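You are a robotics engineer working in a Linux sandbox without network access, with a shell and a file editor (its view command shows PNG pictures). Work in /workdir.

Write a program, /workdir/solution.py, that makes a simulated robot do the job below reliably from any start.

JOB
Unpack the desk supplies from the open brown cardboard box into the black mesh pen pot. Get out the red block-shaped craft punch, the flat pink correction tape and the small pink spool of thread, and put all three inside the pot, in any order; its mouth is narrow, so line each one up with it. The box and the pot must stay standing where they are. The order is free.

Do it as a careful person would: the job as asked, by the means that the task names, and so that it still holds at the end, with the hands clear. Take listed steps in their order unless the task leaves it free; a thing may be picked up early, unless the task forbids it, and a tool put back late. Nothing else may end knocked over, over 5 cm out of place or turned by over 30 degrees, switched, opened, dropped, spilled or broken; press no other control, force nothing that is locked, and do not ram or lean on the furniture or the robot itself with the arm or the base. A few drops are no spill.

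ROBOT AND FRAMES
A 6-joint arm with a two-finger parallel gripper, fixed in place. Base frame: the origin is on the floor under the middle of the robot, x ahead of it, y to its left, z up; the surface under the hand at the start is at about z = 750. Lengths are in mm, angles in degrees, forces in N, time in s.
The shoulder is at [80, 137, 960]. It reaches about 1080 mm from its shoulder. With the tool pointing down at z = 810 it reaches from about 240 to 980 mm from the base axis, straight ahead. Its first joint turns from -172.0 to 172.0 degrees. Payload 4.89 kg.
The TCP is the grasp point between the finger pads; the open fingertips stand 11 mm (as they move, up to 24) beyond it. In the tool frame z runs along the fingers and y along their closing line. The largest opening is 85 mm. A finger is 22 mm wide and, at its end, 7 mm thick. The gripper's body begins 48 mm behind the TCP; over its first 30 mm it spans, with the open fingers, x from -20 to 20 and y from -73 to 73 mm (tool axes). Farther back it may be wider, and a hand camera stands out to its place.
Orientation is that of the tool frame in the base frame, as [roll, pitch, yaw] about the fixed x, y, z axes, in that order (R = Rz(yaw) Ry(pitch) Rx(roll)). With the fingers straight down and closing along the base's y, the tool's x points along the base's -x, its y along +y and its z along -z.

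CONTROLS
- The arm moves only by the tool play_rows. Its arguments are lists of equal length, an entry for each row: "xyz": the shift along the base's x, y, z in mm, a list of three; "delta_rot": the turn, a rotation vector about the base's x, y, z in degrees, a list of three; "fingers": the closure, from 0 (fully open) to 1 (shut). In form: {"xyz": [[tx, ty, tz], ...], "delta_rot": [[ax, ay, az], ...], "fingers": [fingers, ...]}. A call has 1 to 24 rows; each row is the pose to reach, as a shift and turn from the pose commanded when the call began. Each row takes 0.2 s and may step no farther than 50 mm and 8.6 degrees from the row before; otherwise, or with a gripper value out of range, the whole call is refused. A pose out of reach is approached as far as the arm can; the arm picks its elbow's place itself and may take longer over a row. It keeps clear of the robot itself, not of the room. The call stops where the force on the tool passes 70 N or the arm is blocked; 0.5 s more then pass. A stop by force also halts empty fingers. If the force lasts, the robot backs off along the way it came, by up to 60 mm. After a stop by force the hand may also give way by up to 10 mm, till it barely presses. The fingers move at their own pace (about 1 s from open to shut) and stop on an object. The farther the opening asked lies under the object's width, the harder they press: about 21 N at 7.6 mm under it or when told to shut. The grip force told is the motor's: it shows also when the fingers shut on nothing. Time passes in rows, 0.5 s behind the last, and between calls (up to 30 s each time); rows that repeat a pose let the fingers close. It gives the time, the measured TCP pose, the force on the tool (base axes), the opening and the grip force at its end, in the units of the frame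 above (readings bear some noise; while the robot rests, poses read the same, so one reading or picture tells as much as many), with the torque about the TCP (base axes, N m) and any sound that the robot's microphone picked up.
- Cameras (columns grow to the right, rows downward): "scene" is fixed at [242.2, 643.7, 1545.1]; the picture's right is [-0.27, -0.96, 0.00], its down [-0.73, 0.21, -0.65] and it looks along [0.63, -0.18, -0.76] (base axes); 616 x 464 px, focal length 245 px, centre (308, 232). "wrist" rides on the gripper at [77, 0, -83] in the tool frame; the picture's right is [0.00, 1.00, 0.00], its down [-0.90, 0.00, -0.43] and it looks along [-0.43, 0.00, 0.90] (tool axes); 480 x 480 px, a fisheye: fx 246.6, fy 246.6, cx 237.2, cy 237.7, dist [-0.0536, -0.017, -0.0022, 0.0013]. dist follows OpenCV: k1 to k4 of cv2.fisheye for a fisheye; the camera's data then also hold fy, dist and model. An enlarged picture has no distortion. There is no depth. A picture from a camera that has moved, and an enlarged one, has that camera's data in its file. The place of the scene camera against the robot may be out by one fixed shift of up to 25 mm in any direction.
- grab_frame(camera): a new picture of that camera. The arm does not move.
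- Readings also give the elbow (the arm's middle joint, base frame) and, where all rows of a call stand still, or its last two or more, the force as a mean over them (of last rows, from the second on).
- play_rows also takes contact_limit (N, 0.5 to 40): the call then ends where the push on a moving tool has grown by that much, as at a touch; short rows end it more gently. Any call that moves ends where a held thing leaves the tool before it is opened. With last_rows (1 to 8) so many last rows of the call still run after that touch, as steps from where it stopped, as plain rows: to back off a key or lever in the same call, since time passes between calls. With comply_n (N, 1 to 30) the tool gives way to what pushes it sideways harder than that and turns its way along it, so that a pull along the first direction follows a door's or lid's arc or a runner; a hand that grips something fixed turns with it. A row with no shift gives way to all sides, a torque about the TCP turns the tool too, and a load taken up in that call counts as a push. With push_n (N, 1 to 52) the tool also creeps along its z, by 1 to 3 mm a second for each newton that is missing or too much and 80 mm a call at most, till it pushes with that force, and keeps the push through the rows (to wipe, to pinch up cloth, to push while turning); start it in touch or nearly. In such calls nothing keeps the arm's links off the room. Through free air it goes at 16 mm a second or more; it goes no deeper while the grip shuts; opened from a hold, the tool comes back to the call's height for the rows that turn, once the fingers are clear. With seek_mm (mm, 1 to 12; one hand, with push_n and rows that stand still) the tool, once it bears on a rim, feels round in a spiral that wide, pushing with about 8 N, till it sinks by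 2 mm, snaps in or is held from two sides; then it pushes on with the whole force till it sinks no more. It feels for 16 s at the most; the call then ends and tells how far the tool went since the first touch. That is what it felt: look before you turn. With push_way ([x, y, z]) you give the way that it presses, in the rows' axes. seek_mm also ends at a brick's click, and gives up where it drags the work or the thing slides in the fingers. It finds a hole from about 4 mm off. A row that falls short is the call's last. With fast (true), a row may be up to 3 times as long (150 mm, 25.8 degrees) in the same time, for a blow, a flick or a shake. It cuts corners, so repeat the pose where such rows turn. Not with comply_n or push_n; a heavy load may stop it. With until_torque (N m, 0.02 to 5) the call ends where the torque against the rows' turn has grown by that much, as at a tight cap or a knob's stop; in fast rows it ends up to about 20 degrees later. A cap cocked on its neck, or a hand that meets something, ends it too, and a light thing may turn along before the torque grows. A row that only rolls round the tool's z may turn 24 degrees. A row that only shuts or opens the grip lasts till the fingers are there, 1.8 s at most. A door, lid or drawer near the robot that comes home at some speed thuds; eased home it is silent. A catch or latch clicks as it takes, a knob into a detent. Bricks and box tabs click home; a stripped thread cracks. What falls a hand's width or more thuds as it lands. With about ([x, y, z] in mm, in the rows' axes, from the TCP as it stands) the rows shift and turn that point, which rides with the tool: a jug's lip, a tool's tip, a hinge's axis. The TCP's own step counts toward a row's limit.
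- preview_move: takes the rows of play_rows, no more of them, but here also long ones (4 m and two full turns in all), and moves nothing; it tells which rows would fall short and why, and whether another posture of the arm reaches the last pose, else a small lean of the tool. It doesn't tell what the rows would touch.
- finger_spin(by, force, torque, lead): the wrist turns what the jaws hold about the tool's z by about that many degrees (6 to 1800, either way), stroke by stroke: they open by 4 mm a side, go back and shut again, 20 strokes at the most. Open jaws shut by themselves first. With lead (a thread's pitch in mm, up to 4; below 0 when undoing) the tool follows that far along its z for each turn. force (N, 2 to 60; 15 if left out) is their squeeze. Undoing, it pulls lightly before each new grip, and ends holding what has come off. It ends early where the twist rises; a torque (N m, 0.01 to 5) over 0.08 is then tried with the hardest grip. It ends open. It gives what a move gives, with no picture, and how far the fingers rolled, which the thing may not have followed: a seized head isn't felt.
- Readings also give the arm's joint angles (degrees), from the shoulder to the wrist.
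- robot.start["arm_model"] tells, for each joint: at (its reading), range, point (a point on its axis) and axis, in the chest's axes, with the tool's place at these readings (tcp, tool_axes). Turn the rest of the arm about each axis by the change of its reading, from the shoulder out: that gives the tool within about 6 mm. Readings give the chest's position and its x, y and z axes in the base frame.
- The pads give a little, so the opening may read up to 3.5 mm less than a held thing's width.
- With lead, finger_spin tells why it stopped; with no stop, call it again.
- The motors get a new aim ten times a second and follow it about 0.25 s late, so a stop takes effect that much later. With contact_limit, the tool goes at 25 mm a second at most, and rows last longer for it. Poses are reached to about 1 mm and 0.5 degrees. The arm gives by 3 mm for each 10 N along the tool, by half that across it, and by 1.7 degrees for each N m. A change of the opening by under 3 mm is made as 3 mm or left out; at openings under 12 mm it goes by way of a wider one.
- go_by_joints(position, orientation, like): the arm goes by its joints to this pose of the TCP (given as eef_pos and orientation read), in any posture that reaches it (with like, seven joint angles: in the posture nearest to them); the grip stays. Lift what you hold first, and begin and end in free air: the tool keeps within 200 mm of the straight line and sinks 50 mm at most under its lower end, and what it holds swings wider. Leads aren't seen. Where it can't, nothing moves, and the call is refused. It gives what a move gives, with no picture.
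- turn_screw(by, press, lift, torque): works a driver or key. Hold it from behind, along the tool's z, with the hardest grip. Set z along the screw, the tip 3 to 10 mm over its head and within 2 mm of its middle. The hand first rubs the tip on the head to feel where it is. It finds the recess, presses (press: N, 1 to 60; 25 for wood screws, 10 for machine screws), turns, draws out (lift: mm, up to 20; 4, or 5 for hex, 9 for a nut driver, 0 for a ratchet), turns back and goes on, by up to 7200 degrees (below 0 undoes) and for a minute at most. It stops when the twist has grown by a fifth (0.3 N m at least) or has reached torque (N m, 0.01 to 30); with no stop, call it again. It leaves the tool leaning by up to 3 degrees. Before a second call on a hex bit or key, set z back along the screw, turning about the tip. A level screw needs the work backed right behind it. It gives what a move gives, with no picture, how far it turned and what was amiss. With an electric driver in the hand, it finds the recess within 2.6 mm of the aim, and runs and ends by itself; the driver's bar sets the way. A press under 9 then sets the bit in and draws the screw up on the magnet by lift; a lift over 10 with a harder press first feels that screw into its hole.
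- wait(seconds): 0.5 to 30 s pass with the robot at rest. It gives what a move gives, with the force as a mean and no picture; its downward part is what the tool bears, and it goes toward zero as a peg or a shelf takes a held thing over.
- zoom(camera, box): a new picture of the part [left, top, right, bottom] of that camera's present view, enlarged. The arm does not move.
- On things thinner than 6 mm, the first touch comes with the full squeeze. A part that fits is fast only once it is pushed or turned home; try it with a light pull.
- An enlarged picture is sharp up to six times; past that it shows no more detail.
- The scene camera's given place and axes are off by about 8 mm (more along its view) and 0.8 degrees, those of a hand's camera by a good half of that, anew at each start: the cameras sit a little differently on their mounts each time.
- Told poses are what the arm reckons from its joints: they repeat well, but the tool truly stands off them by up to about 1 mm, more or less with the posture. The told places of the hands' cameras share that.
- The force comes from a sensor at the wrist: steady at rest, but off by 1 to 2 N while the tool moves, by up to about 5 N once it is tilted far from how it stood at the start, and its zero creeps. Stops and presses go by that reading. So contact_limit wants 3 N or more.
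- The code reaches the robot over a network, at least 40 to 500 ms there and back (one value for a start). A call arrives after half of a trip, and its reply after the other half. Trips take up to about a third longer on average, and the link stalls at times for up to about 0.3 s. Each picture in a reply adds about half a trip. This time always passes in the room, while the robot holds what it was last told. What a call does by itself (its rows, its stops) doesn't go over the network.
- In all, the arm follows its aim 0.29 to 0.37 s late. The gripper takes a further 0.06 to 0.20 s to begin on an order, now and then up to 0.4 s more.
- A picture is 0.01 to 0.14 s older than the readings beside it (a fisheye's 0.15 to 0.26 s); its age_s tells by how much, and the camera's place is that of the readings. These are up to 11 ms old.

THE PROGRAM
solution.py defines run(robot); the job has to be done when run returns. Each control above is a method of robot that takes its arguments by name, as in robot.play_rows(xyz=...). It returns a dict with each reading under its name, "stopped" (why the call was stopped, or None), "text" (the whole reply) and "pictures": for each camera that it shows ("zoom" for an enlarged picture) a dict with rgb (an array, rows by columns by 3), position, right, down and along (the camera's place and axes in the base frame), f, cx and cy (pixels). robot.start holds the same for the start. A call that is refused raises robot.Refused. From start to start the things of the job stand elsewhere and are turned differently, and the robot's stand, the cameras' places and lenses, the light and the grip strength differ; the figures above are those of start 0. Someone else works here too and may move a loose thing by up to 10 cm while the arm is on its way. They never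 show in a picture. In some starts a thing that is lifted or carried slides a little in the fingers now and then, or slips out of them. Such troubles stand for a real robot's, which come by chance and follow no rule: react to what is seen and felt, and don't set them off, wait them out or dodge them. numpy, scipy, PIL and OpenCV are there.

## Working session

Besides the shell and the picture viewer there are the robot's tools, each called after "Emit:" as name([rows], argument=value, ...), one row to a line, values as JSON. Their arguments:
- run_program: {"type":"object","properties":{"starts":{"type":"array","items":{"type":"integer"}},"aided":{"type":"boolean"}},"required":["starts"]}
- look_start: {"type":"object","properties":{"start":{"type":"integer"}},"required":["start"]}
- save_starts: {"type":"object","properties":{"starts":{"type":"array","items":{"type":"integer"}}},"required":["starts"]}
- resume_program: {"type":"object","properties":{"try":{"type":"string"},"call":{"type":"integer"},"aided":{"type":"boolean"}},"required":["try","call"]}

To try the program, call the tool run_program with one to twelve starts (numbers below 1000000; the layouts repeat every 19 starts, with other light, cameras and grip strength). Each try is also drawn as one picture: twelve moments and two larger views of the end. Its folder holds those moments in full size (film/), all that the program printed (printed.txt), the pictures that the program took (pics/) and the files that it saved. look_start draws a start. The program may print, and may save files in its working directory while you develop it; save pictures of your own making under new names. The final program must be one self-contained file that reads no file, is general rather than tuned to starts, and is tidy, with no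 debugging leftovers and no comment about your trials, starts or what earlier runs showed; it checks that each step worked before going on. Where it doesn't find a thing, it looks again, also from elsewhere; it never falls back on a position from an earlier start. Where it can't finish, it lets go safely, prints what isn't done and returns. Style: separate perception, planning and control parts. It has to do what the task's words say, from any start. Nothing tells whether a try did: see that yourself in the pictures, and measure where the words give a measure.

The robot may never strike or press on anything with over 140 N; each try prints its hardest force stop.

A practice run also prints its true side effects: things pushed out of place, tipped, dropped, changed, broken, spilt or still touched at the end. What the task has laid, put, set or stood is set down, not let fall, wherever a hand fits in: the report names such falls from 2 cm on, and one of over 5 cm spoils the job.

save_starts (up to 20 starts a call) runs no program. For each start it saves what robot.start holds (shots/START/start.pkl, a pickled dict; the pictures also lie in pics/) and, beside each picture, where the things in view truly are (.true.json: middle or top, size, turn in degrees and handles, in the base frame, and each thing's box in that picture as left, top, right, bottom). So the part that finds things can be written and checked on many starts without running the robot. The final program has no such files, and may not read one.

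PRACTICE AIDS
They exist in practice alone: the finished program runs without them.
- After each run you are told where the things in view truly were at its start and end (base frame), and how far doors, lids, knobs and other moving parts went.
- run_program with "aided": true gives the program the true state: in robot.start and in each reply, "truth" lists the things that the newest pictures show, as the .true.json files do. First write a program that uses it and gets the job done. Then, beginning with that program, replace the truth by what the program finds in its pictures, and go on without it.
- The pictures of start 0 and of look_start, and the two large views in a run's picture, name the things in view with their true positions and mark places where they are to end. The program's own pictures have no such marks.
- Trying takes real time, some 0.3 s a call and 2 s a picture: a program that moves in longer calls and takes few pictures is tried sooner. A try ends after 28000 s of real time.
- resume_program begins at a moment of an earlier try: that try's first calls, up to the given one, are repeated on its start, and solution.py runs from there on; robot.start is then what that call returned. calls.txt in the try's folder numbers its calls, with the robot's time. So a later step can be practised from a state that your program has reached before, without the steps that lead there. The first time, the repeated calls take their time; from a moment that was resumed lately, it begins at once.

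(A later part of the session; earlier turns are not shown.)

```bash
cd /workdir/dev && wc -l src/*.py && cat src/a_models.py && cat build.sh hook.py
```

```text
  192 src/a_models.py
  385 src/b_perception.py
  353 src/c_planning.py
  416 src/d_control.py
 1346 total
"""Unpack a craft punch, a correction tape and a thread spool from a box into a pen pot.

The file has four parts: models (sizes and shapes), perception (the wrist camera),
planning (grasps and insertions that keep clear of things) and control (the robot and the job).
Lengths are in mm, angles in degrees and poses are 4 x 4 matrices in the base frame.
"""
from dataclasses import dataclass, field, replace
from functools import lru_cache
from itertools import islice, product

import cv2
import numpy as np
from scipy.ndimage import map_coordinates
from scipy.signal import fftconvolve
from scipy.spatial import ConvexHull
from scipy.spatial.transform import Rotation

# ======================================================================================
# Models
# ======================================================================================

TABLE_Z = 750.0
BOX_HALF = np.array([95.5, 155.5])
BOX_WALL = 3.0
BOX_FLOOR_Z = TABLE_Z + BOX_WALL
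BOX_RIM_Z = TABLE_Z + 116.0
POT_INNER, POT_OUTER = 37.0, 41.0
POT_FLOOR_Z = TABLE_Z + 4.0
POT_RIM_Z = TABLE_Z + 98.0
MAX_OPENING = 85.0
PINCH_DEPTH = 7.0       # a thing is pinched this far behind the fingertips


def pose(position=(0, 0, 0), rotation=None):
    matrix = np.eye(4)
    matrix[:3, 3] = position
    if rotation is not None:
        matrix[:3, :3] = rotation
    return matrix


def turn(axis, angle):
    """The rotation matrix about the axis 'x', 'y' or 'z'."""
    c, s = np.cos(np.radians(angle)), np.sin(np.radians(angle))
    i, j = {"x": (1, 2), "y": (2, 0), "z": (0, 1)}[axis]
    matrix = np.eye(3)
    matrix[[i, i, j, j], [i, j, i, j]] = c, -s, s, c
    return matrix


def small_motion(values):
    """The pose made of a shift and a rotation vector."""
    return pose(values[:3], cv2.Rodrigues(np.radians(values[3:6]))[0])


def moved(frame, points):
    return np.asarray(points, float) @ frame[:3, :3].T + frame[:3, 3]


def heading_of(vector):
    return float(np.degrees(np.arctan2(vector[1], vector[0])))


def direction(heading):
    return np.array([np.cos(np.radians(heading)), np.sin(np.radians(heading)), 0.0])


def block(xs, ys, zs):
    return np.array(list(product(xs, ys, zs)), float)


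def prism(outline, levels):
    return np.array([(x, y, z) for x, y in outline for z in levels], float)


def circle(radius, count=24):
    return [radius * direction(a)[:2] for a in np.arange(count) * 360 / count]


def rounded_block(centre, size, radius):
    rays = np.array([d for d in product((0, 1), repeat=3) if any(d)], float)
    corner = np.array(size) / 2 - radius + radius * rays / np.linalg.norm(rays, axis=1)[:, None]
    return np.vstack([centre + corner * signs for signs in product((1, -1), repeat=3)])


def rod(radius, start, end):
    """A cylinder along x."""
    return prism(circle(radius), (start, end))[:, [2, 0, 1]]


CAMERA_IN_TOOL = pose((77.0, 0.0, -82.8), turn("y", -25.49) @ turn("z", 90))


def fingertip_z(opening):
    """How far the fingertips stand beyond the TCP; they swing on an arc as they close."""
    return np.sqrt(57.5 ** 2 - (opening / 2 - 5.7) ** 2) - 33.0


def pad_parts(opening):
    tip = fingertip_z(opening)
    return [block((-10.7, 10.7), side * (opening / 2 + np.array([0.2, 7.0])), (tip - 37.5, tip - 1.3))
            for side in (1, -1)]


def finger_parts(opening):
    """The finger backs, the linkages and the palm as convex parts in the tool frame."""
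    half, tip = opening / 2, fingertip_z(opening)
    swing = np.radians(32.8) - np.arcsin((half - 5.7) / 57.5)
    knee_y, knee_z = 30.6 + 31.7 * np.cos(swing), -84.0 + 31.7 * np.sin(swing)
    profiles = (
        (8.0, [(half + 7, tip - 3), (half + 12, tip - 7), (half + 14, tip - 20),
               (half + 14, tip - 45), (half + 7, tip - 45)]),
        (19.5, [(half + 1, tip - 43), (half + 7, tip - 38), (half + 13, tip - 43), (22, -80), (6, -78)]),
        (14.0, [(half + 12, tip - 38), (half + 31, tip - 47), (knee_y + 8, knee_z + 2),
                (knee_y + 6, knee_z - 7), (30, -95), (half + 7, tip - 50)]))
    parts = [np.array([(x, side * y, z) for y, z in profile for x in (-depth, depth)])
             for depth, profile in profiles for side in (1, -1)]
    return parts + [block((-30, 30), (-19, 19), (-100, -70)), prism(circle(38, 12), (-140, -90))]


# The camera, its stalk, the block opposite to it and the last link of the wrist.
WRIST_PARTS = [block((63, 103), (-15, 15), (-116, -76)), block((37, 70), (-12, 12), (-125, -95)),
               block((-62, -40), (-25, 25), (-118, -78)), prism(circle(45, 12), (-300, -135))]


@dataclass(frozen=True, eq=False)
class Item:
    """A thing to unpack. Its x axis is the long one; it is best gripped across its y axis."""
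    name: str
    colour: str
    parts: tuple            # convex parts, each a set of points
    size: tuple             # of the body that the fingers take, centred on the origin
    rests: tuple            # for each way to lie: the rotation, the turns to try and how rare it is
    grips: tuple            # the axes along which the fingers may close on it, best first
    sink: float             # how far under its middle the fingertips should reach
    slopes: tuple           # good slopes of its long axis in the pot's mouth
    leeway: float           # and how far it may lie off them
    height: float           # what it adds to the pile in the pot
    waist: float = 0.0      # by how much the grip may be narrower than the body
    round: bool = False
    points: np.ndarray = field(init=False)

    def __post_init__(self):
        object.__setattr__(self, "points", np.vstack(self.parts))

    def stands(self, place):
        """Whether it stands on one end."""
        return abs(place[2, 0]) > 0.7


FLAT, FLIPPED = np.eye(3), turn("x", 180)
QUARTERS, HALVES = (0, 90, 180, 270), (0, 180)

PUNCH = Item(
    "craft punch", "red",
    (rounded_block((0, 0, 0), (50, 34, 25), 3.5), rounded_block((-2, 0, 17), (40, 27, 18), 3.5)),
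    size=(50, 34, 25),
    rests=((FLAT, QUARTERS, 0), (FLIPPED, QUARTERS, 0.06), (turn("x", 90), QUARTERS, 0.06),
           (turn("x", -90), QUARTERS, 0.06), (turn("y", 90), QUARTERS, 0.06)),
    grips=(1, 0), sink=-1.0, slopes=(0, 90), leeway=8.0, height=38.0)

TAPE_OUTLINE = np.array([(-37, 2), (-35.7, 8.5), (-32, 14), (-26, 17.2), (-19, 18.3), (-1, 18.3), (13, 17.3),
                         (21, 15), (25, 9.5), (26.3, 2), (25, -5), (20.5, -11), (13, -15), (-1, -17.4),
                         (-16, -17.6), (-26, -14.7), (-33.5, -8)])
TAPE = Item(
    "correction tape", "pink",
    (np.vstack([prism(TAPE_OUTLINE, (-5, 5)), prism(0.94 * TAPE_OUTLINE, (-7, 7))]),
     prism([(21, 9), (36.5, 6), (35, 0.5), (21, 3)], (-3, 3)),
     prism([(17, 20), (34, 14), (37.3, 3.5), (15, 12)], (0, 4.5))),
    size=(74, 35.5, 14),
    rests=((FLAT, HALVES, 0), (FLIPPED, HALVES, 0.02), (turn("x", 90), HALVES, 0.08), (turn("x", -90), HALVES, 0.08)),
    grips=(1, 2), sink=4.0, slopes=(32,), leeway=6.0, height=18.0)

SPOOL = Item(
    "thread spool", "thread",
    (rod(14, -21.5, -18.5), rod(12.7, -18.5, 18.5), rod(14, 18.5, 21.5)),
    size=(43, 28, 28),
    rests=((turn("y", 90), (0,), 0), (FLAT, (0, 45, 90, 135), 0)),
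    grips=(1, 0), sink=9.0, slopes=(0,), leeway=18.0, height=28.0, waist=11.0, round=True)

# The widest base goes in first; the tape then lies flat on it and the spool on the tape.
ITEMS = (PUNCH, TAPE, SPOOL)

BOX_SHAPE = block((-BOX_HALF[0], BOX_HALF[0]), (-BOX_HALF[1], BOX_HALF[1]), (TABLE_Z, BOX_RIM_Z))


def box_pose(x, y, heading):
    return pose((x, y, 0), turn("z", heading))


def in_box(box, point, margin=0.0):
    return bool(np.all(np.abs(moved(np.linalg.inv(box), point)[:2]) < BOX_HALF + margin))
#!/bin/bash
# build.sh [extra files]: joins the parts into solution.py
cd /workdir/dev; cat src/*.py "$@" > ../solution.py; python3 -m py_compile ../solution.py && rm -rf ../__pycache__


# ---- development hooks ----
import pickle, time, sys
LOG = []
TRUTH = {}
def _short(v):
    if isinstance(v, np.ndarray):
        if v.shape == (4, 4):
            return f"<{v[:3,3].round(1).tolist()} h{heading_of(v[:,0]):.0f} xz{v[2,0]:.2f} zz{v[2,2]:.2f}>"
        return str(v.round(1).tolist())
    if isinstance(v, (tuple, list)): return "(" + ", ".join(_short(x) for x in v[:4]) + ")"
    if isinstance(v, float): return f"{v:.2f}"
    if isinstance(v, Stance): return f"S{v.position.round(1).tolist()} h{v.heading:.0f} t{v.tilt:.0f}"
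    if isinstance(v, Grasp): return f"G[{_short(v.stance)} w{v.width:.0f} c{v.cost:.1f}]"
    if isinstance(v, Insertion): return f"I[{_short(v.stance)} e{v.entry_z:.0f} i{v.inside_z:.0f}]"
    if isinstance(v, Item): return v.name[-5:]
    if isinstance(v, (View, Silhouette)): return "."
    return str(v)[:60]
DETAIL = open("detail.txt", "w")
def note(*a): print(*a, file=DETAIL, flush=True)
_print = print
def print(*a, **k):
    _print(*a, **k)
    if "file" not in k: _print("##", *a, file=DETAIL, flush=True)
def _wrap(name):
    f = globals()[name]
    def g(*a, **k):
        r = f(*a, **k)
        if sys._getframe(1).f_code.co_name not in ("free_places",):
            note("   ", name, *[_short(x) for x in a if isinstance(x, Item)], "->", _short(r))
        LOG.append(dict(kind=name, args=[x for x in a if isinstance(x, (np.ndarray, float))], item=[x.name for x in a if isinstance(x, Item)], result=r if name.startswith(("find", "colour")) else None)) if name.startswith(("find", "colour")) else None
        return r
    globals()[name] = g
for _n in ("find_box", "find_mount", "find_item", "find_held", "find_pot", "newly_in_pot", "plan_drag", "plan_grasp", "plan_insertion", "plan_shift"): _wrap(_n)
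NAMES = ("craft punch", "correction tape", "thread spool", "pen pot", "sachets stock box")
class Spy:
    def __init__(s, robot): s.r = robot; s.start = robot.start; s.Refused = robot.Refused; s.n = 0; s.job = None
    def play_rows(s, **k):
        o = s.r.play_rows(**k); s.n += 1
        if o["stopped"] or "contact_limit" in k or not np.any(np.abs(k["xyz"]) > .01):
            note(f"{s.n} t{o['t']} {sys._getframe(3).f_code.co_name}/{sys._getframe(2).f_code.co_name} {o['eef_pos']} w{o['grip_width']} F{o['contact_force']} {(o['stopped'] or '')[:60]} {o.get('heard') or ''}")
        return o
    def pic(s, o, key):
        s.n += 1; T = {t["name"]: t for t in o.get("truth") or []}
        fr = sys._getframe(3); tag = fr.f_code.co_name + "<" + fr.f_back.f_code.co_name
        a = s.job.arm
        LOG.append(dict(kind="pic", n=s.n, tag=tag, cam=o["pictures"][key], truth=T, width=a.width, mount=a.calibration.mount, gains=a.calibration.gains))
        note(f"{s.n} PIC {tag} f{o['pictures'][key]['f']:.0f}", " | ".join(f"{n[-5:]} {[int(v) for v in T[n]['centre']]} y{T[n]['yaw']:.0f} t{T[n]['tilt']}" for n in NAMES if n in T))
        return o
    def wait(s, **k):
        s.n += 1; o = s.r.wait(**k); note(s.n, 'wait', o['contact_force']); return o
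    def grab_frame(s, **k): return s.pic(s.r.grab_frame(**k), "wrist")
    def zoom(s, **k): return s.pic(s.r.zoom(**k), "zoom")
def run(robot):
    spy = Spy(robot); spy.job = Job(spy); t0 = time.time()
    try:
        globals().get("scenario", Job.run)(spy.job)
    finally:
        pickle.dump(LOG, open("log.pkl", "wb"))
        print("calls", spy.n, "t", spy.job.arm.reading["t"], "real", round(time.time() - t0))
```

```bash
cd /workdir/dev && cat src/c_planning.py
```

```text
# ======================================================================================
# Planning
# ======================================================================================

TRAVEL_Z = BOX_RIM_Z + 70.0     # at this height of the TCP, a held thing clears the box and the pot
FLOOR_GAP = 2.0                 # between the fingertips and what a thing rests on
LEAST_GAP, EASY_GAP = 4.5, 10.0  # between the hand and anything else
CHECK_HEIGHT = 50.0             # over a grasp, where the hand takes a last look at the thing
WORST_COST = 15.0               # of a grasp that is still worth a try
PICK_TILTS = (-20, -10, 0, 10, 18, 25, 32, 39, 45)
PLACE_TILTS = np.arange(-22.0, 15.0)


def aim(heading, tilt):
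    return turn("z", heading) @ turn("x", 180) @ turn("y", tilt)


@dataclass(frozen=True, eq=False)
class Stance:
    """A pose of the tool. Its camera is on the side heading; a tilt swings the fingers toward that side."""
    position: np.ndarray
    heading: float
    tilt: float = 0.0

    @classmethod
    def of(cls, frame):
        heading = heading_of(frame[:, 1]) + 90
        tilt = np.degrees(np.arctan2(frame[:3, 2] @ direction(heading), -frame[2, 2]))
        return cls(frame[:3, 3].copy(), heading, float(tilt)).unwound()

    @classmethod
    def placing(cls, in_tool, point, heading, tilt):
        """The stance that brings a point of the tool frame to a point of the room."""
        return cls(np.asarray(point, float) - aim(heading, tilt) @ in_tool, heading, tilt).unwound()

    @property
    def frame(self):
        return pose(self.position, aim(self.heading, self.tilt))

    def shifted(self, shift):
        return replace(self, position=self.position + shift)

    def at_height(self, z):
        return self.shifted((0, 0, z - self.position[2]))

    def toward(self, other, share):
        return Stance(*(a + (b - a) * share for a, b in
                        ((self.position, other.position), (self.heading, other.heading), (self.tilt, other.tilt))))

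    def wrist(self):
        """The centre of the arm's wrist and the angle of its first joint."""
        centre = self.position - 242.0 * aim(self.heading, self.tilt)[:, 2]
        reach = centre[:2] - (60.0, 0.0)
        return centre, heading_of(reach) - np.degrees(np.arcsin(min(1.0, 130.0 / np.linalg.norm(reach))))

    def unwound(self):
        """The same pose with its heading counted so that turning to it never passes the last joint's stop."""
        stop = self.wrist()[1]
        return replace(self, heading=stop + (self.heading - stop) % 360)

    def reachable(self):
        centre, stop = self.wrist()
        return 10 < self.heading - stop < 350 and 300 < np.hypot(centre[0] - 60, centre[1]) < 880

    def link_centres(self):
        """Points within the arm's links next to the wrist, which are about 50 mm in radius."""
        centre, first_joint = self.wrist()
        level = direction(first_joint + 90)
        back = np.cross(level, aim(self.heading, self.tilt)[:, 2])
        back /= np.linalg.norm(back)
        return np.array([centre + a * back - b * level for a, b in ((50, 0), (100, 0), (100, 60), (100, 130))])


def alike(one, other):
    return (np.linalg.norm(one.position - other.position) < 8
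            and abs(one.heading - other.heading) + abs(one.tilt - other.tilt) < 9)


def wire_points(parts, spacing=7.0):
    """Points along the edges of convex parts."""
    points = []
    for part in parts:
        hull = ConvexHull(part)
        for face, others in enumerate(hull.neighbors):
            for k, other in enumerate(others):
                if other > face and hull.equations[face, :3] @ hull.equations[other, :3] < 0.999:
                    a, b = part[np.delete(hull.simplices[face], k)]
                    points.append(np.linspace(a, b, int(np.linalg.norm(b - a) / spacing) + 2))
    return np.unique(np.vstack(points).round(1), axis=0)


@lru_cache(maxsize=None)
def hand_points(opening):
    """The hand's surface in the tool frame, at an opening in whole millimetres."""
    return wire_points(pad_parts(opening) + finger_parts(opening) + WRIST_PARTS)


def rectangle_gap(xy, half):
    """The signed distance of points from a rectangle round the origin."""
    beyond = np.abs(xy) - half
    return np.linalg.norm(np.maximum(beyond, 0), axis=1) + np.minimum(beyond.max(axis=1), 0)


def column_gap(beside, above):
    """The least distance of points from an upright column, by how far they lie beside and above it."""
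    return np.min(np.where((beside > 0) & (above > 0), np.hypot(beside, above), np.maximum(beside, above)))


@dataclass
class Scene:
    """What is known of the table. All obstacles are upright columns, so a clear pose is also clear from above."""
    box: np.ndarray = None
    pot: np.ndarray = None
    loose: dict = field(default_factory=dict)       # the poses of the items that are still to be packed
    packed: list = field(default_factory=list)
    failures: list = field(default_factory=list)    # stances that have not worked on the present item

    def floor_at(self, point):
        return BOX_FLOOR_Z if in_box(self.box, point) else TABLE_Z

    def box_round(self, point):
        return self.box if in_box(self.box, point) else None

    def box_gap(self, points):
        local = moved(np.linalg.inv(self.box), points)
        beside = np.abs(rectangle_gap(local[:, :2], BOX_HALF - BOX_WALL / 2)) - BOX_WALL / 2
        return column_gap(beside, points[:, 2] - BOX_RIM_Z)

    def pot_gap(self, points):
        return column_gap(np.linalg.norm(points[:, :2] - self.pot, axis=1) - POT_OUTER, points[:, 2] - POT_RIM_Z)

    def neighbour_gap(self, points, item):
        gaps = [np.inf]
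        for other, place in self.loose.items():
            if other is not item:
                body = moved(place, other.points)
                middle, size, angle = cv2.minAreaRect(body[:, :2].astype(np.float32))
                local = (points[:, :2] - middle) @ turn("z", angle)[:2, :2]
                gaps.append(column_gap(rectangle_gap(local, np.array(size) / 2), points[:, 2] - body[:, 2].max()))
        return min(gaps)

    def body_gap(self, points, item):
        return min(self.box_gap(points), self.pot_gap(points), self.neighbour_gap(points, item))

    def in_sight(self, stance, point):
        """Whether the wrist camera sees a point past the box's walls and the pot."""
        line = np.linspace(moved(stance.frame, CAMERA_IN_TOOL[:3, 3]), point, 40)
        line = line[line[:, 2] > min(point[2] + 45, line[0, 2] - 1)]
        return min(self.box_gap(line), self.pot_gap(line)) > 10

    def stance_cost(self, stance, gap):
        """What speaks against a stance: little room, and that it has failed before."""
        failures = sum(alike(stance, other) for other in self.failures)
        return 0.4 * (EASY_GAP - gap) + 4.0 * failures ** 2

    def hand_gap(self, stance, opening, item):
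        """How far the hand and the wrist keep from all but the item, up to EASY_GAP."""
        if not stance.reachable():
            return -np.inf
        points, links = moved(stance.frame, hand_points(round(opening))), stance.link_centres()
        points = points[points[:, 2] < BOX_RIM_Z + EASY_GAP]
        if not len(points):
            return EASY_GAP
        return min(EASY_GAP, self.box_gap(points), self.pot_gap(points), self.neighbour_gap(points, item) + 2,
                   self.box_gap(links) - 50, self.pot_gap(links) - 50)


@dataclass
class Grasp:
    stance: Stance
    opening: float
    width: float
    cost: float


def closing_headings(scene, item, place, axis):
    """The headings at which the fingers close along an axis of the item."""
    if abs(place[2, axis]) > 0.3:
        return []
    if item.round and item.stands(place):
        return heading_of(scene.box[:, 0]) + np.arange(0, 360, 15)
    return heading_of(place[:, axis]) + np.array([90, 270])


def pinch_point(scene, item, place, heading, tilt):
    """Where the pads should meet the item: a standing thing near its top, a lying one low down."""
    if item.stands(place):
        return place[:3, 3] + (0, 0, 14) + 6 * aim(heading, tilt)[:, 2]
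    corner = 11 * abs(np.sin(np.radians(tilt)))
    tips_z = max(place[2, 3] - item.sink, scene.floor_at(place[:3, 3]) + FLOOR_GAP + corner)
    return np.array([*place[:2, 3], tips_z + PINCH_DEPTH * np.cos(np.radians(tilt))])


def grasp_at(scene, item, place, axis, heading, tilt, near):
    """The grasp across an axis of the item, or None where the hand does not fit.

    near is a stance that the hand has already made for; it favours grasps like that one.
    """
    width, pinch = item.size[axis], pinch_point(scene, item, place, heading, tilt)
    stance = Stance.placing(np.array([0, 0, fingertip_z(width) - PINCH_DEPTH]), pinch, heading, tilt)
    opening = width + 14
    gap = scene.hand_gap(stance, opening, item)
    if gap < LEAST_GAP - (0 if near is None else 2):
        return None
    cost = scene.stance_cost(stance, gap) + abs(tilt - 10) / 50
    if not scene.in_sight(stance.shifted((0, 0, CHECK_HEIGHT)), place[:3, 3]):
        cost += 4.0
    if near is not None and not alike(stance, near):
        cost += 6.0
    return Grasp(stance, opening, width, cost)


def place_tilt(item, in_tool):
    """The tool's tilt that gives a held item its best slope in the pot's mouth, and what that costs."""
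    angle = np.radians(PLACE_TILTS)
    long_axis = in_tool[:3, 0]
    slope = np.degrees(np.arcsin(np.clip(long_axis[2] * np.cos(angle) - long_axis[0] * np.sin(angle), -1, 1)))
    misfit = np.min([np.abs(np.abs(slope) - wanted) for wanted in item.slopes], axis=0)
    tip_up = slope * item.slopes[0] < 0
    costs = (misfit / item.leeway) ** 2 + (PLACE_TILTS / 12) ** 2 + 2.0 * tip_up
    return float(PLACE_TILTS[np.argmin(costs)]), float(costs.min())


def plan_grasp(scene, item, place, near=None):
    """The best grasp with which the item can go into the pot, or None."""
    axis = min(item.grips, key=lambda axis: abs(place[2, axis]) > 0.3)
    grasps = []
    for heading, tilt in product(closing_headings(scene, item, place, axis), PICK_TILTS):
        _, cost = place_tilt(item, pose(rotation=aim(heading, tilt).T @ place[:3, :3]))
        grasp = cost < 6 and grasp_at(scene, item, place, axis, heading, tilt, near)
        if grasp and grasp.cost < WORST_COST:
            grasps.append(replace(grasp, cost=grasp.cost + cost))
    return min(grasps, key=lambda grasp: grasp.cost, default=None)


def loose_grasps(scene, item, place, near=None):
    """Grasps that are good enough to shift the item, the best first."""
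    grasps = []
    for axis in item.grips:
        for heading, tilt, back in product(closing_headings(scene, item, place, axis), PICK_TILTS, (0, 6)):
            grasp = grasp_at(scene, item, pose(-back * direction(heading)) @ place, axis, heading, tilt, near)
            if grasp and grasp.cost < WORST_COST:
                grasps.append(replace(grasp, cost=grasp.cost + back / 4))
    return sorted(grasps, key=lambda grasp: grasp.cost)


def free_places(scene, item, place):
    """Poses in the box at which the item is easy to grasp, as (turn, pose), the best first."""
    angles = (0,) if item.round and item.stands(place) else (0, -30, 30, -60, 60, 90, -90)
    height = place[2, 3] - scene.floor_at(place[:3, 3]) + BOX_FLOOR_Z
    options = []
    for x, y, angle in product((0, -20, 20, -40, 40), range(-90, 91, 30), angles):
        target = pose(moved(scene.box, (x, y, height)), turn("z", angle) @ place[:3, :3])
        if scene.neighbour_gap(moved(target, item.points), item) > 12:
            grasp = plan_grasp(scene, item, target)
            way = np.linalg.norm(target[:2, 3] - place[:2, 3]) / 200 + abs(angle) / 90 + abs(x) / 40
            options.append((way + (grasp.cost if grasp else 20), angle, target))
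    return [option[1:] for option in sorted(options, key=lambda option: option[0])]


def plan_shift(scene, item, place, grasp, targets):
    """Where to set the item down with this grasp and how high to lift it on the way, or None."""
    body = moved(np.linalg.inv(grasp.stance.frame) @ place, wire_points(item.parts))
    present_gap = scene.body_gap(moved(grasp.stance.frame, body), item)
    for angle, target in targets:
        frame = target @ np.linalg.inv(place) @ grasp.stance.frame
        end = Stance(frame[:3, 3], grasp.stance.heading + angle, grasp.stance.tilt)
        if scene.hand_gap(end, grasp.opening, item) < LEAST_GAP + 2:
            continue
        for lift in (12.0, 55.0, TRAVEL_Z - grasp.stance.position[2]):
            way = [grasp.stance.toward(end, s).shifted((0, 0, lift)) for s in np.linspace(0.05, 1, 20)]
            carried = np.vstack([moved(stance.frame, body) for stance in way])
            if (min(scene.hand_gap(stance, grasp.width, item) for stance in way) >= LEAST_GAP
                    and scene.body_gap(carried, item) > min(0.0, present_gap) - 0.5):
                return end, lift
    return None


def crampedness(scene, item, place):
    """How hard the item is to get at in a pose."""
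    grasp = plan_grasp(scene, item, place)
    body = moved(place, item.points)
    if in_box(scene.box, place[:3, 3]):
        cost = np.linalg.norm(moved(np.linalg.inv(scene.box), place[:3, 3])[:2] / BOX_HALF) * 10
    else:
        cost = 10 - min(scene.box_gap(body), scene.pot_gap(body), 100) / 10
    return cost - min(scene.neighbour_gap(body, item), 30) / 6 + (grasp.cost if grasp else 15)


def plan_drag(scene, item, place):
    """Where the shut fingers touch the item's top to draw it to a freer place, and their way; or None."""
    body = moved(place, wire_points(item.parts))
    present_gap, rolls = scene.body_gap(body, item), item.round and not item.stands(place)
    ways = []
    for angle, length in product(range(0, 360, 20), (25.0, 45.0, 65.0)):
        way = length * direction(heading_of(place[:, int(item.stands(place))]) + angle)
        swept = np.vstack([body + share * way for share in np.linspace(0.15, 1, 6)])
        if scene.body_gap(swept, item) > min(0.0, present_gap) - 1.5:
            ways.append((crampedness(scene, item, pose(way) @ place) + length / 50 + 4.0 * (rolls and angle % 180 > 0), way))
    touches = []
    for heading, tilt, back in product(range(0, 360, 10), PICK_TILTS[2:], (0, 5, 10)):
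        lowest_edge = np.array([-10.0 * np.sign(tilt), 0, fingertip_z(0)])
        top = (*(place[:3, 3] - back * direction(heading))[:2], body[:, 2].max() - item.waist / 2 * rolls)
        start = Stance.placing(lowest_edge, top, heading, tilt)
        gap = scene.hand_gap(start, 0, item)
        if gap >= LEAST_GAP:
            touches.append((scene.stance_cost(start, gap) + back / 8 + tilt / 30 + abs(start.heading - 180) / 500, start))
    touches.sort(key=lambda touch: touch[0])
    for _, way in sorted(ways, key=lambda option: option[0])[:20]:
        for _, start in touches[:40]:
            if all(scene.hand_gap(start.shifted(share * way), 0, item) >= LEAST_GAP for share in (1.0, 0.5)):
                return start, way
    return None


@dataclass
class Insertion:
    stance: Stance          # where the item is let go
    entry_z: float          # the TCP's height at which the item is about to enter
    inside_z: float         # and at which it is well within the mouth
    opening: float


def plan_insertion(scene, item, in_tool, width):
    """Lines the held item up with the pot's mouth and lowers it as far as the fingers fit; or None.

    Sloping things all go in with their low ends to the same side, so that they nest.
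    """
    tilt, _ = place_tilt(item, in_tool)
    opening = max(width + 4.5, min(width + item.waist + 8, 36.0))
    pile_z = POT_FLOOR_Z + sum(other.height for other in scene.packed)
    long_axis = aim(0, tilt) @ in_tool[:3, 0]
    for heading in (90, 270, 180) if long_axis[0] * long_axis[2] > 0.25 else (270, 90, 180):
        frame = pose(rotation=aim(heading, tilt))
        body, hand = moved(frame @ in_tool, item.points), moved(frame, hand_points(round(opening - 4.5)))
        for depth in (32.0, 4.0):
            entering = np.vstack([body, hand[hand[:, 2] < hand[:, 2].min() + depth]])
            middle, radius = cv2.minEnclosingCircle(entering[:, :2].astype(np.float32))
            if radius < POT_INNER - 2.2:
                break
        too_wide = np.linalg.norm(hand[:, :2] - middle, axis=1) > POT_INNER - 2
        z = max(POT_RIM_Z + 1.5 - hand[too_wide, 2].min(), pile_z + 1.0 - body[:, 2].min())
        stance = Stance(np.array([*(scene.pot - middle), z]), heading, tilt).unwound()
        if stance.reachable() and scene.box_gap(moved(stance.frame, hand_points(round(opening)))) > EASY_GAP:
            entry_z = POT_RIM_Z + 6 - entering[:, 2].min()
            return Insertion(stance, entry_z, max(z, POT_RIM_Z - 5 - (frame @ in_tool)[2, 3]), opening)
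    return None


def viewpoint(camera_position, heading=180.0, tilt=0.0):
    return Stance.placing(CAMERA_IN_TOOL[:3, 3], camera_position, heading, tilt)
```

```bash
cd /workdir/dev && cat src/d_control.py
```

```text
# ======================================================================================
# Control
# ======================================================================================

TOUCH_FORCE = 3.5
DRAG_FORCE = 3.0
ATTEMPTS = 20


class Setback(Exception):
    """A step did not work out; the hand has to get clear and look again."""


class Arm:
    """Moves, grips and takes pictures."""

    def __init__(self, robot):
        self.robot, self.reading = robot, robot.start
        self.lens = robot.start["pictures"]["wrist"]
        self.calibration = Calibration()
        self.frame = self.measured_frame()
        self.closure = 0.0

    def measured_frame(self):
        rotation = Rotation.from_euler("xyz", self.reading["orientation"], degrees=True)
        return pose(self.reading["eef_pos"], rotation.as_matrix())

    @property
    def stance(self):
        return Stance.of(self.frame)

    @property
    def width(self):
        return float(self.reading["grip_width"])

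    @property
    def holding(self):
        return self.closure == 1.0 and self.width > 6

    def play(self, frames, **limits):
        """Plays poses as rows and tells whether the last one was reached."""
        for first in range(0, len(frames), 20):
            rows = frames[first:first + 20]
            turns = Rotation.from_matrix([row[:3, :3] @ self.frame[:3, :3].T for row in rows])
            self.reading = self.robot.play_rows(
                xyz=[(row[:3, 3] - self.frame[:3, 3]).tolist() for row in rows],
                delta_rot=turns.as_rotvec(degrees=True).tolist(), fingers=[self.closure] * len(rows), **limits)
            if self.reading["stopped"]:
                self.frame = self.measured_frame()
                return False
            self.frame = rows[-1]
        return bool(np.linalg.norm(self.measured_frame()[:3, 3] - self.frame[:3, 3]) < 8)

    def rows_to(self, target, step):
        start = self.stance
        angle = np.hypot(target.heading - start.heading, target.tilt - start.tilt)
        count = int(max(np.linalg.norm(target.position - start.position) / step, angle / 7.5)) + 1
        return [start.toward(target, (k + 1) / count).frame for k in range(count)] + [target.frame] * 2

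    def move(self, target, step=35.0):
        """Goes straight through free air."""
        if not self.play(self.rows_to(target, step)):
            raise Setback(self.reading["stopped"] or "the arm fell short")

    def feel(self, target, step=5.0, limit=TOUCH_FORCE):
        """Goes straight and slowly; tells whether it got there without touching anything."""
        held, width = self.holding, self.width
        arrived = self.play(self.rows_to(target, step), contact_limit=limit)
        if held and (not self.holding or self.width < width - 14):
            raise Setback("the thing slipped out")
        return arrived

    def bear_down(self, force, depth):
        """Sinks in small steps until the tool bears on something with this force; tells whether it does."""
        unloaded = self.robot.wait(seconds=0.6)["contact_force"][2]
        for _ in range(int(depth / 0.7)):
            self.play([self.stance.shifted((0, 0, -0.7)).frame] * 3)
            if self.reading["contact_force"][2] - unloaded > force:
                return True
        return False

    def rise(self):
        if self.frame[2, 3] < TRAVEL_Z - 3:
            self.move(self.stance.at_height(TRAVEL_Z), step=20.0)

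    def travel(self, target):
        """Goes up, and across to the target or to the travel height over it."""
        self.rise()
        self.move(target.at_height(max(target.position[2], TRAVEL_Z)))

    def set_opening(self, opening):
        self.closure = float(np.clip(1 - opening / MAX_OPENING, 0, 1))
        self.play([self.frame] * 4)

    def look(self, point=None, radius=60.0):
        """A picture of the wrist camera, enlarged round a point if one is given."""
        if point is None:
            picture = self.robot.grab_frame(camera="wrist")["pictures"]["wrist"]
        else:
            camera = self.frame @ CAMERA_IN_TOOL @ self.calibration.mount
            box = zoom_box(self.lens, moved(np.linalg.inv(camera), point), radius)
            picture = self.robot.zoom(camera="wrist", box=box)["pictures"]["zoom"]
        view = View(picture, self.width, self.calibration)
        self.frame = view.tool
        return view


class Job:
    """Finds the box and the pot, and packs the items one after the other."""

    def __init__(self, robot):
        self.arm, self.scene = Arm(robot), Scene()
        self.attempt = None         # the stance that the hand is making for, until it holds the thing
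        self.last_grasp = None      # where the held thing can be put back
        self.pot_before = None      # the view into the pot, and its centre, before the next item goes in

    # ----- Finding things -----

    def survey(self, spot, heading=180.0):
        """A wide picture from high over a spot of the table."""
        self.arm.travel(viewpoint((spot[0], spot[1], BOX_RIM_Z + 210) + 25 * direction(heading), heading, 12.0))
        return self.arm.look()

    def table_spots(self, near):
        """Spots whose pictures cover the table within reach, the nearest first."""
        spots = [np.array([640.0, y]) for y in (-450, -200, 50, 300, 550)]
        return sorted(spots, key=lambda spot: np.linalg.norm(spot - near[:2]))

    def locate_box(self):
        arm = self.arm
        view = View(arm.lens, arm.width, arm.calibration)
        for spot in [None, *self.table_spots(arm.frame[:3, 3])]:
            view = view if spot is None else self.survey(spot)
            arm.calibration.gains = arm.calibration.gains * colour_gains(view)
            for middle, _ in cardboard_patches(View(view.picture, view.opening, arm.calibration)):
                for _ in range(2):
                    if middle[0] < 300 or np.linalg.norm(middle[:2]) > 900:
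                        break
                    above = self.survey(middle)
                    box = find_box(above)
                    if box is None:
                        break
                    if np.linalg.norm(box[:2, 3] - middle[:2]) < 50:
                        self.scene.box = box
                        return above
                    middle = box[:3, 3]
        raise Setback("the box was not found")

    def calibrate(self, box_view):
        """Measures the camera's mount and colour cast with the fingers just over the box."""
        arm, box = self.arm, self.scene.box
        arm.calibration.gains = arm.calibration.gains * colour_gains(box_view)
        box_views = [View(box_view.picture, box_view.opening, arm.calibration)]
        box_views += [self.survey(box[:3, 3], heading) for heading in (90.0, 270.0)]
        for shift in (0, -60, 60):
            stance = Stance(moved(box, (0, shift, BOX_RIM_Z + 32)) - (25, 0, 0), 180.0)
            arm.travel(stance)
            arm.move(stance)
            views = []
            for opening in (MAX_OPENING, 40.0):
                arm.set_opening(opening)
                views.append(arm.look(moved(arm.frame, (0, 0, 10)), 70.0))
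            mount = find_mount(views, box_views, box)
            if mount is not None:
                arm.calibration.mount = mount
                return
        raise Setback("the camera's mount could not be measured")

    def over_pot(self, pot):
        """Looks down into a pot that is thought to be at this place; gives the view and its centre or None."""
        self.arm.travel(viewpoint((pot[0], pot[1] - 10, POT_RIM_Z + 185), 270.0, 10.0))
        view = self.arm.look((*pot, POT_RIM_Z), 75.0)
        centre, quality = find_pot(view, pot, 25.0)
        return view, (centre if quality > GOOD_RING else None)

    def locate_pot(self):
        """Finds the pot afresh, first near where it was last seen; gives a view into it."""
        known = self.scene.pot
        if known is not None:
            view, centre = self.over_pot(known)
            if centre is not None:
                self.scene.pot = centre
                return view
        for spot in self.table_spots(self.scene.box[:2, 3] - (0, 400) if known is None else known):
            guess, quality = find_pot(self.survey(spot), spot, 260.0)
            if quality > GOOD_RING and not in_box(self.scene.box, (*guess, 0)):
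                view, centre = self.over_pot(guess)
                if centre is not None:
                    self.scene.pot = centre
                    return view
        raise Setback("the pot was not found")

    def sight(self, item, point):
        """The pose of an item near a point, from an enlarged picture, and the quality of the fit."""
        silhouette = things_in(self.arm.look(point), self.scene.box_round(point))

        def allowed(other):
            return np.linalg.norm(other[:2] - point[:2]) < 45

        return find_item(silhouette, item, self.scene.floor_at(point), allowed)

    def locate_in_box(self, item):
        """Updates the box and what lies in it; gives the item's pose or None."""
        scene = self.scene
        for shift in (0, 70):
            view = self.survey(moved(scene.box, (0, shift, 0)))
            box = find_box(view)
            scene.box = scene.box if box is None else box
            silhouette, scene.loose = things_in(view, scene.box), {}
            for other in ITEMS:
                if other not in scene.packed:
                    place, quality = find_item(silhouette, other, BOX_FLOOR_Z, lambda p: in_box(scene.box, p))
                    if quality > POOR_FIT:
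                        scene.loose[other] = place
            if item in scene.loose:
                place, quality = self.sight(item, scene.loose[item][:3, 3])
                if quality > POOR_FIT:
                    return place
        return None

    def locate_on_table(self, item):
        """Looks for an item that has fallen outside the box; gives its pose or None."""
        scene = self.scene
        for spot in self.table_spots((scene.box[:2, 3] + scene.pot) / 2):
            def allowed(point):
                return (np.linalg.norm(point[:2] - spot) < 280 and not in_box(scene.box, point)
                        and np.linalg.norm(point[:2] - scene.pot) > POT_OUTER)

            rough, quality = find_item(things_in(self.survey(spot)), item, TABLE_Z, allowed)
            if quality > POOR_FIT:
                self.arm.travel(viewpoint((rough[0, 3] - 20, rough[1, 3], BOX_RIM_Z + 160)))
                place, quality = self.sight(item, rough[:3, 3])
                if quality > GOOD_FIT:
                    return place
        return None

    def is_in_pot(self, item):
        after = self.locate_pot(), self.scene.pot
        within, on_rim = newly_in_pot(item, self.pot_before, after)
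        arrived = within > 120 and on_rim < 25
        if arrived:
            self.pot_before = after
        return arrived

    # ----- Handling things -----

    def approach(self, stance, height):
        """Comes down to some height over a stance."""
        self.attempt = stance
        self.arm.travel(stance)
        if not self.arm.feel(stance.shifted((0, 0, height))):
            raise Setback("the hand touched something on its way down")

    def take(self, item, place, planner):
        """Grips the item; planner(place, near) gives a grasp or None. Gives the grasp and the item's pose."""
        arm, scene = self.arm, self.scene
        first = planner(place, None)
        arm.set_opening(first.opening)
        self.approach(first.stance, CHECK_HEIGHT)
        grasp = first
        if scene.in_sight(arm.stance, place[:3, 3]):
            place, quality = self.sight(item, place[:3, 3])
            grasp = planner(place, first.stance) if quality > POOR_FIT else None
            if grasp is None or not alike(grasp.stance, first.stance):
                raise Setback("it does not lie as it did")
        if arm.feel(grasp.stance.shifted((0, 0, CHECK_HEIGHT - 6))):
            arm.feel(grasp.stance, step=2.6)
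        if arm.frame[2, 3] > grasp.stance.position[2] + 4:
            raise Setback("the fingers touched something before they were round it")
        if scene.in_sight(arm.stance, place[:3, 3]):
            silhouette = things_in(arm.look(place[:3, 3]), scene.box_round(place[:3, 3]))
            if colour_share(silhouette, item, place) < 0.2:
                raise Setback("it is no longer between the fingers")
        arm.set_opening(0)
        if not (arm.holding and -item.waist - 4 < arm.width - grasp.width < 4):
            arm.set_opening(grasp.opening)
            raise Setback("the fingers did not close on it")
        self.attempt, self.last_grasp = None, grasp
        return grasp, place

    def set_down(self, stance, opening):
        """Lowers the held thing until it rests, lets go and rises."""
        self.arm.feel(stance.shifted((0, 0, 8)))
        self.arm.feel(stance.shifted((0, 0, 0.5)), step=2.0)
        self.arm.set_opening(opening)
        self.arm.rise()

    def shift(self, item, place):
        """Moves an item that cannot be gripped for the pot to a freer place in the box."""
        arm, scene = self.arm, self.scene
        targets = free_places(scene, item, place)

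        def planner(place, near):
            grasps = loose_grasps(scene, item, place, near)[:15]
            return next((g for g in grasps if plan_shift(scene, item, place, g, targets)), None)

        if planner(place, None) is None:
            plan = plan_drag(scene, item, place)
            if plan is None:
                raise Setback("there is no room for the fingers at it")
            self.drag(*plan)
            return
        grasp, place = self.take(item, place, planner)
        end, lift = plan_shift(scene, item, place, grasp, targets)
        if not (arm.feel(arm.stance.shifted((0, 0, lift))) and arm.feel(end.shifted((0, 0, lift)))):
            end = arm.stance.at_height(end.position[2])
        self.set_down(end, grasp.opening)

    def drag(self, start, way):
        """Draws a thing away from a wall with a light touch of the shut fingers on its top."""
        arm = self.arm
        arm.set_opening(0)
        self.approach(start, 30.0)
        if not (arm.feel(start.shifted((0, 0, 7)), step=2.6) and arm.bear_down(DRAG_FORCE, 14.0)):
            raise Setback("the fingers did not find its top")
        arm.feel(arm.stance.shifted(way), step=3.5, limit=3 * DRAG_FORCE)
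        arm.rise()
        self.scene.failures.append(start)

    def line_up(self, item, in_tool):
        """Measures the pot and the held item in one picture; gives the insertion and the item's pose in the hand."""
        arm, scene = self.arm, self.scene
        pinch = in_tool[:3, 3]
        for _ in range(2):
            arm.travel(Stance.placing(pinch, (scene.pot[0], scene.pot[1] + 65, TRAVEL_Z - 15), 270.0, 12.0))
            view = arm.look((scene.pot[0], scene.pot[1] + 30, POT_RIM_Z + 35), 75.0)
            measured, quality = find_held(view, item, in_tool)
            in_tool = measured if quality > GOOD_FIT else in_tool
            centre, quality = find_pot(view, scene.pot, 25.0, view.mask_of(item.parts, view.tool @ in_tool))
            if quality > GOOD_RING:
                scene.pot = centre
                insertion = plan_insertion(scene, item, in_tool, arm.width)
                if insertion:
                    return insertion, in_tool
            self.locate_pot()
        raise Setback("it could not be lined up with the pot")

    def insert(self, item, in_tool):
        """Lowers the held item into the pot and lets go once it is within the mouth."""
        arm = self.arm
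        for _ in range(3):
            plan, in_tool = self.line_up(item, in_tool)
            arm.travel(plan.stance)
            if arm.feel(plan.stance.at_height(plan.entry_z)):
                arm.feel(plan.stance, step=2.5)
            if arm.frame[2, 3] > plan.inside_z + 1.5:
                continue
            view = arm.look((*self.scene.pot, POT_RIM_Z) + 20 * direction(plan.stance.heading), 70.0)
            centre, quality = find_pot(view, self.scene.pot, 15.0)
            if quality > FAINT_RING and np.linalg.norm(centre - self.scene.pot) < 10:
                arm.set_opening(plan.opening)
                arm.move(arm.stance.at_height(plan.entry_z), step=8.0)
                return
        raise Setback("it did not go into the pot's mouth")

    def get_clear(self):
        """Puts back what the hand still holds, and rises with the fingers open."""
        arm = self.arm
        for _ in range(3):
            try:
                if arm.holding:
                    arm.travel(self.last_grasp.stance)
                    self.set_down(self.last_grasp.stance, self.last_grasp.opening)
                arm.rise()
                arm.set_opening(MAX_OPENING)
                return
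            except Setback as setback:
                print(f"While getting clear: {setback}.")

    def pack(self, item):
        """Gets one item into the pot; tells whether it is there."""
        scene = self.scene
        scene.failures = []
        for _ in range(ATTEMPTS):
            self.attempt = None
            try:
                place = self.locate_in_box(item)
                if place is None and self.is_in_pot(item):
                    return True
                place = self.locate_on_table(item) if place is None else place
                if place is None:
                    print(f"The {item.name} cannot be seen anywhere.")
                    return False
                if plan_grasp(scene, item, place) is None:
                    self.shift(item, place)
                    continue
                _, place = self.take(item, place, lambda place, near: plan_grasp(scene, item, place, near))
                self.insert(item, np.linalg.inv(self.arm.frame) @ place)
                if self.is_in_pot(item):
                    return True
            except Setback as setback:
                print(f"The {item.name}: {setback}.")
                if self.attempt:
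                    scene.failures.append(self.attempt)
                self.get_clear()
        return False

    def run(self):
        try:
            self.arm.set_opening(MAX_OPENING)
            self.calibrate(self.locate_box())
            self.pot_before = self.locate_pot(), self.scene.pot
            for item in ITEMS:
                if self.pack(item):
                    self.scene.packed.append(item)
        except (Setback, self.arm.robot.Refused) as trouble:
            print(f"Giving up: {trouble}.")
        self.get_clear()
        missing = [item.name for item in ITEMS if item not in self.scene.packed]
        print("Not in the pot: " + ", ".join(missing) + "." if missing else "All three things are in the pot.")


def run(robot):
    Job(robot).run()
```

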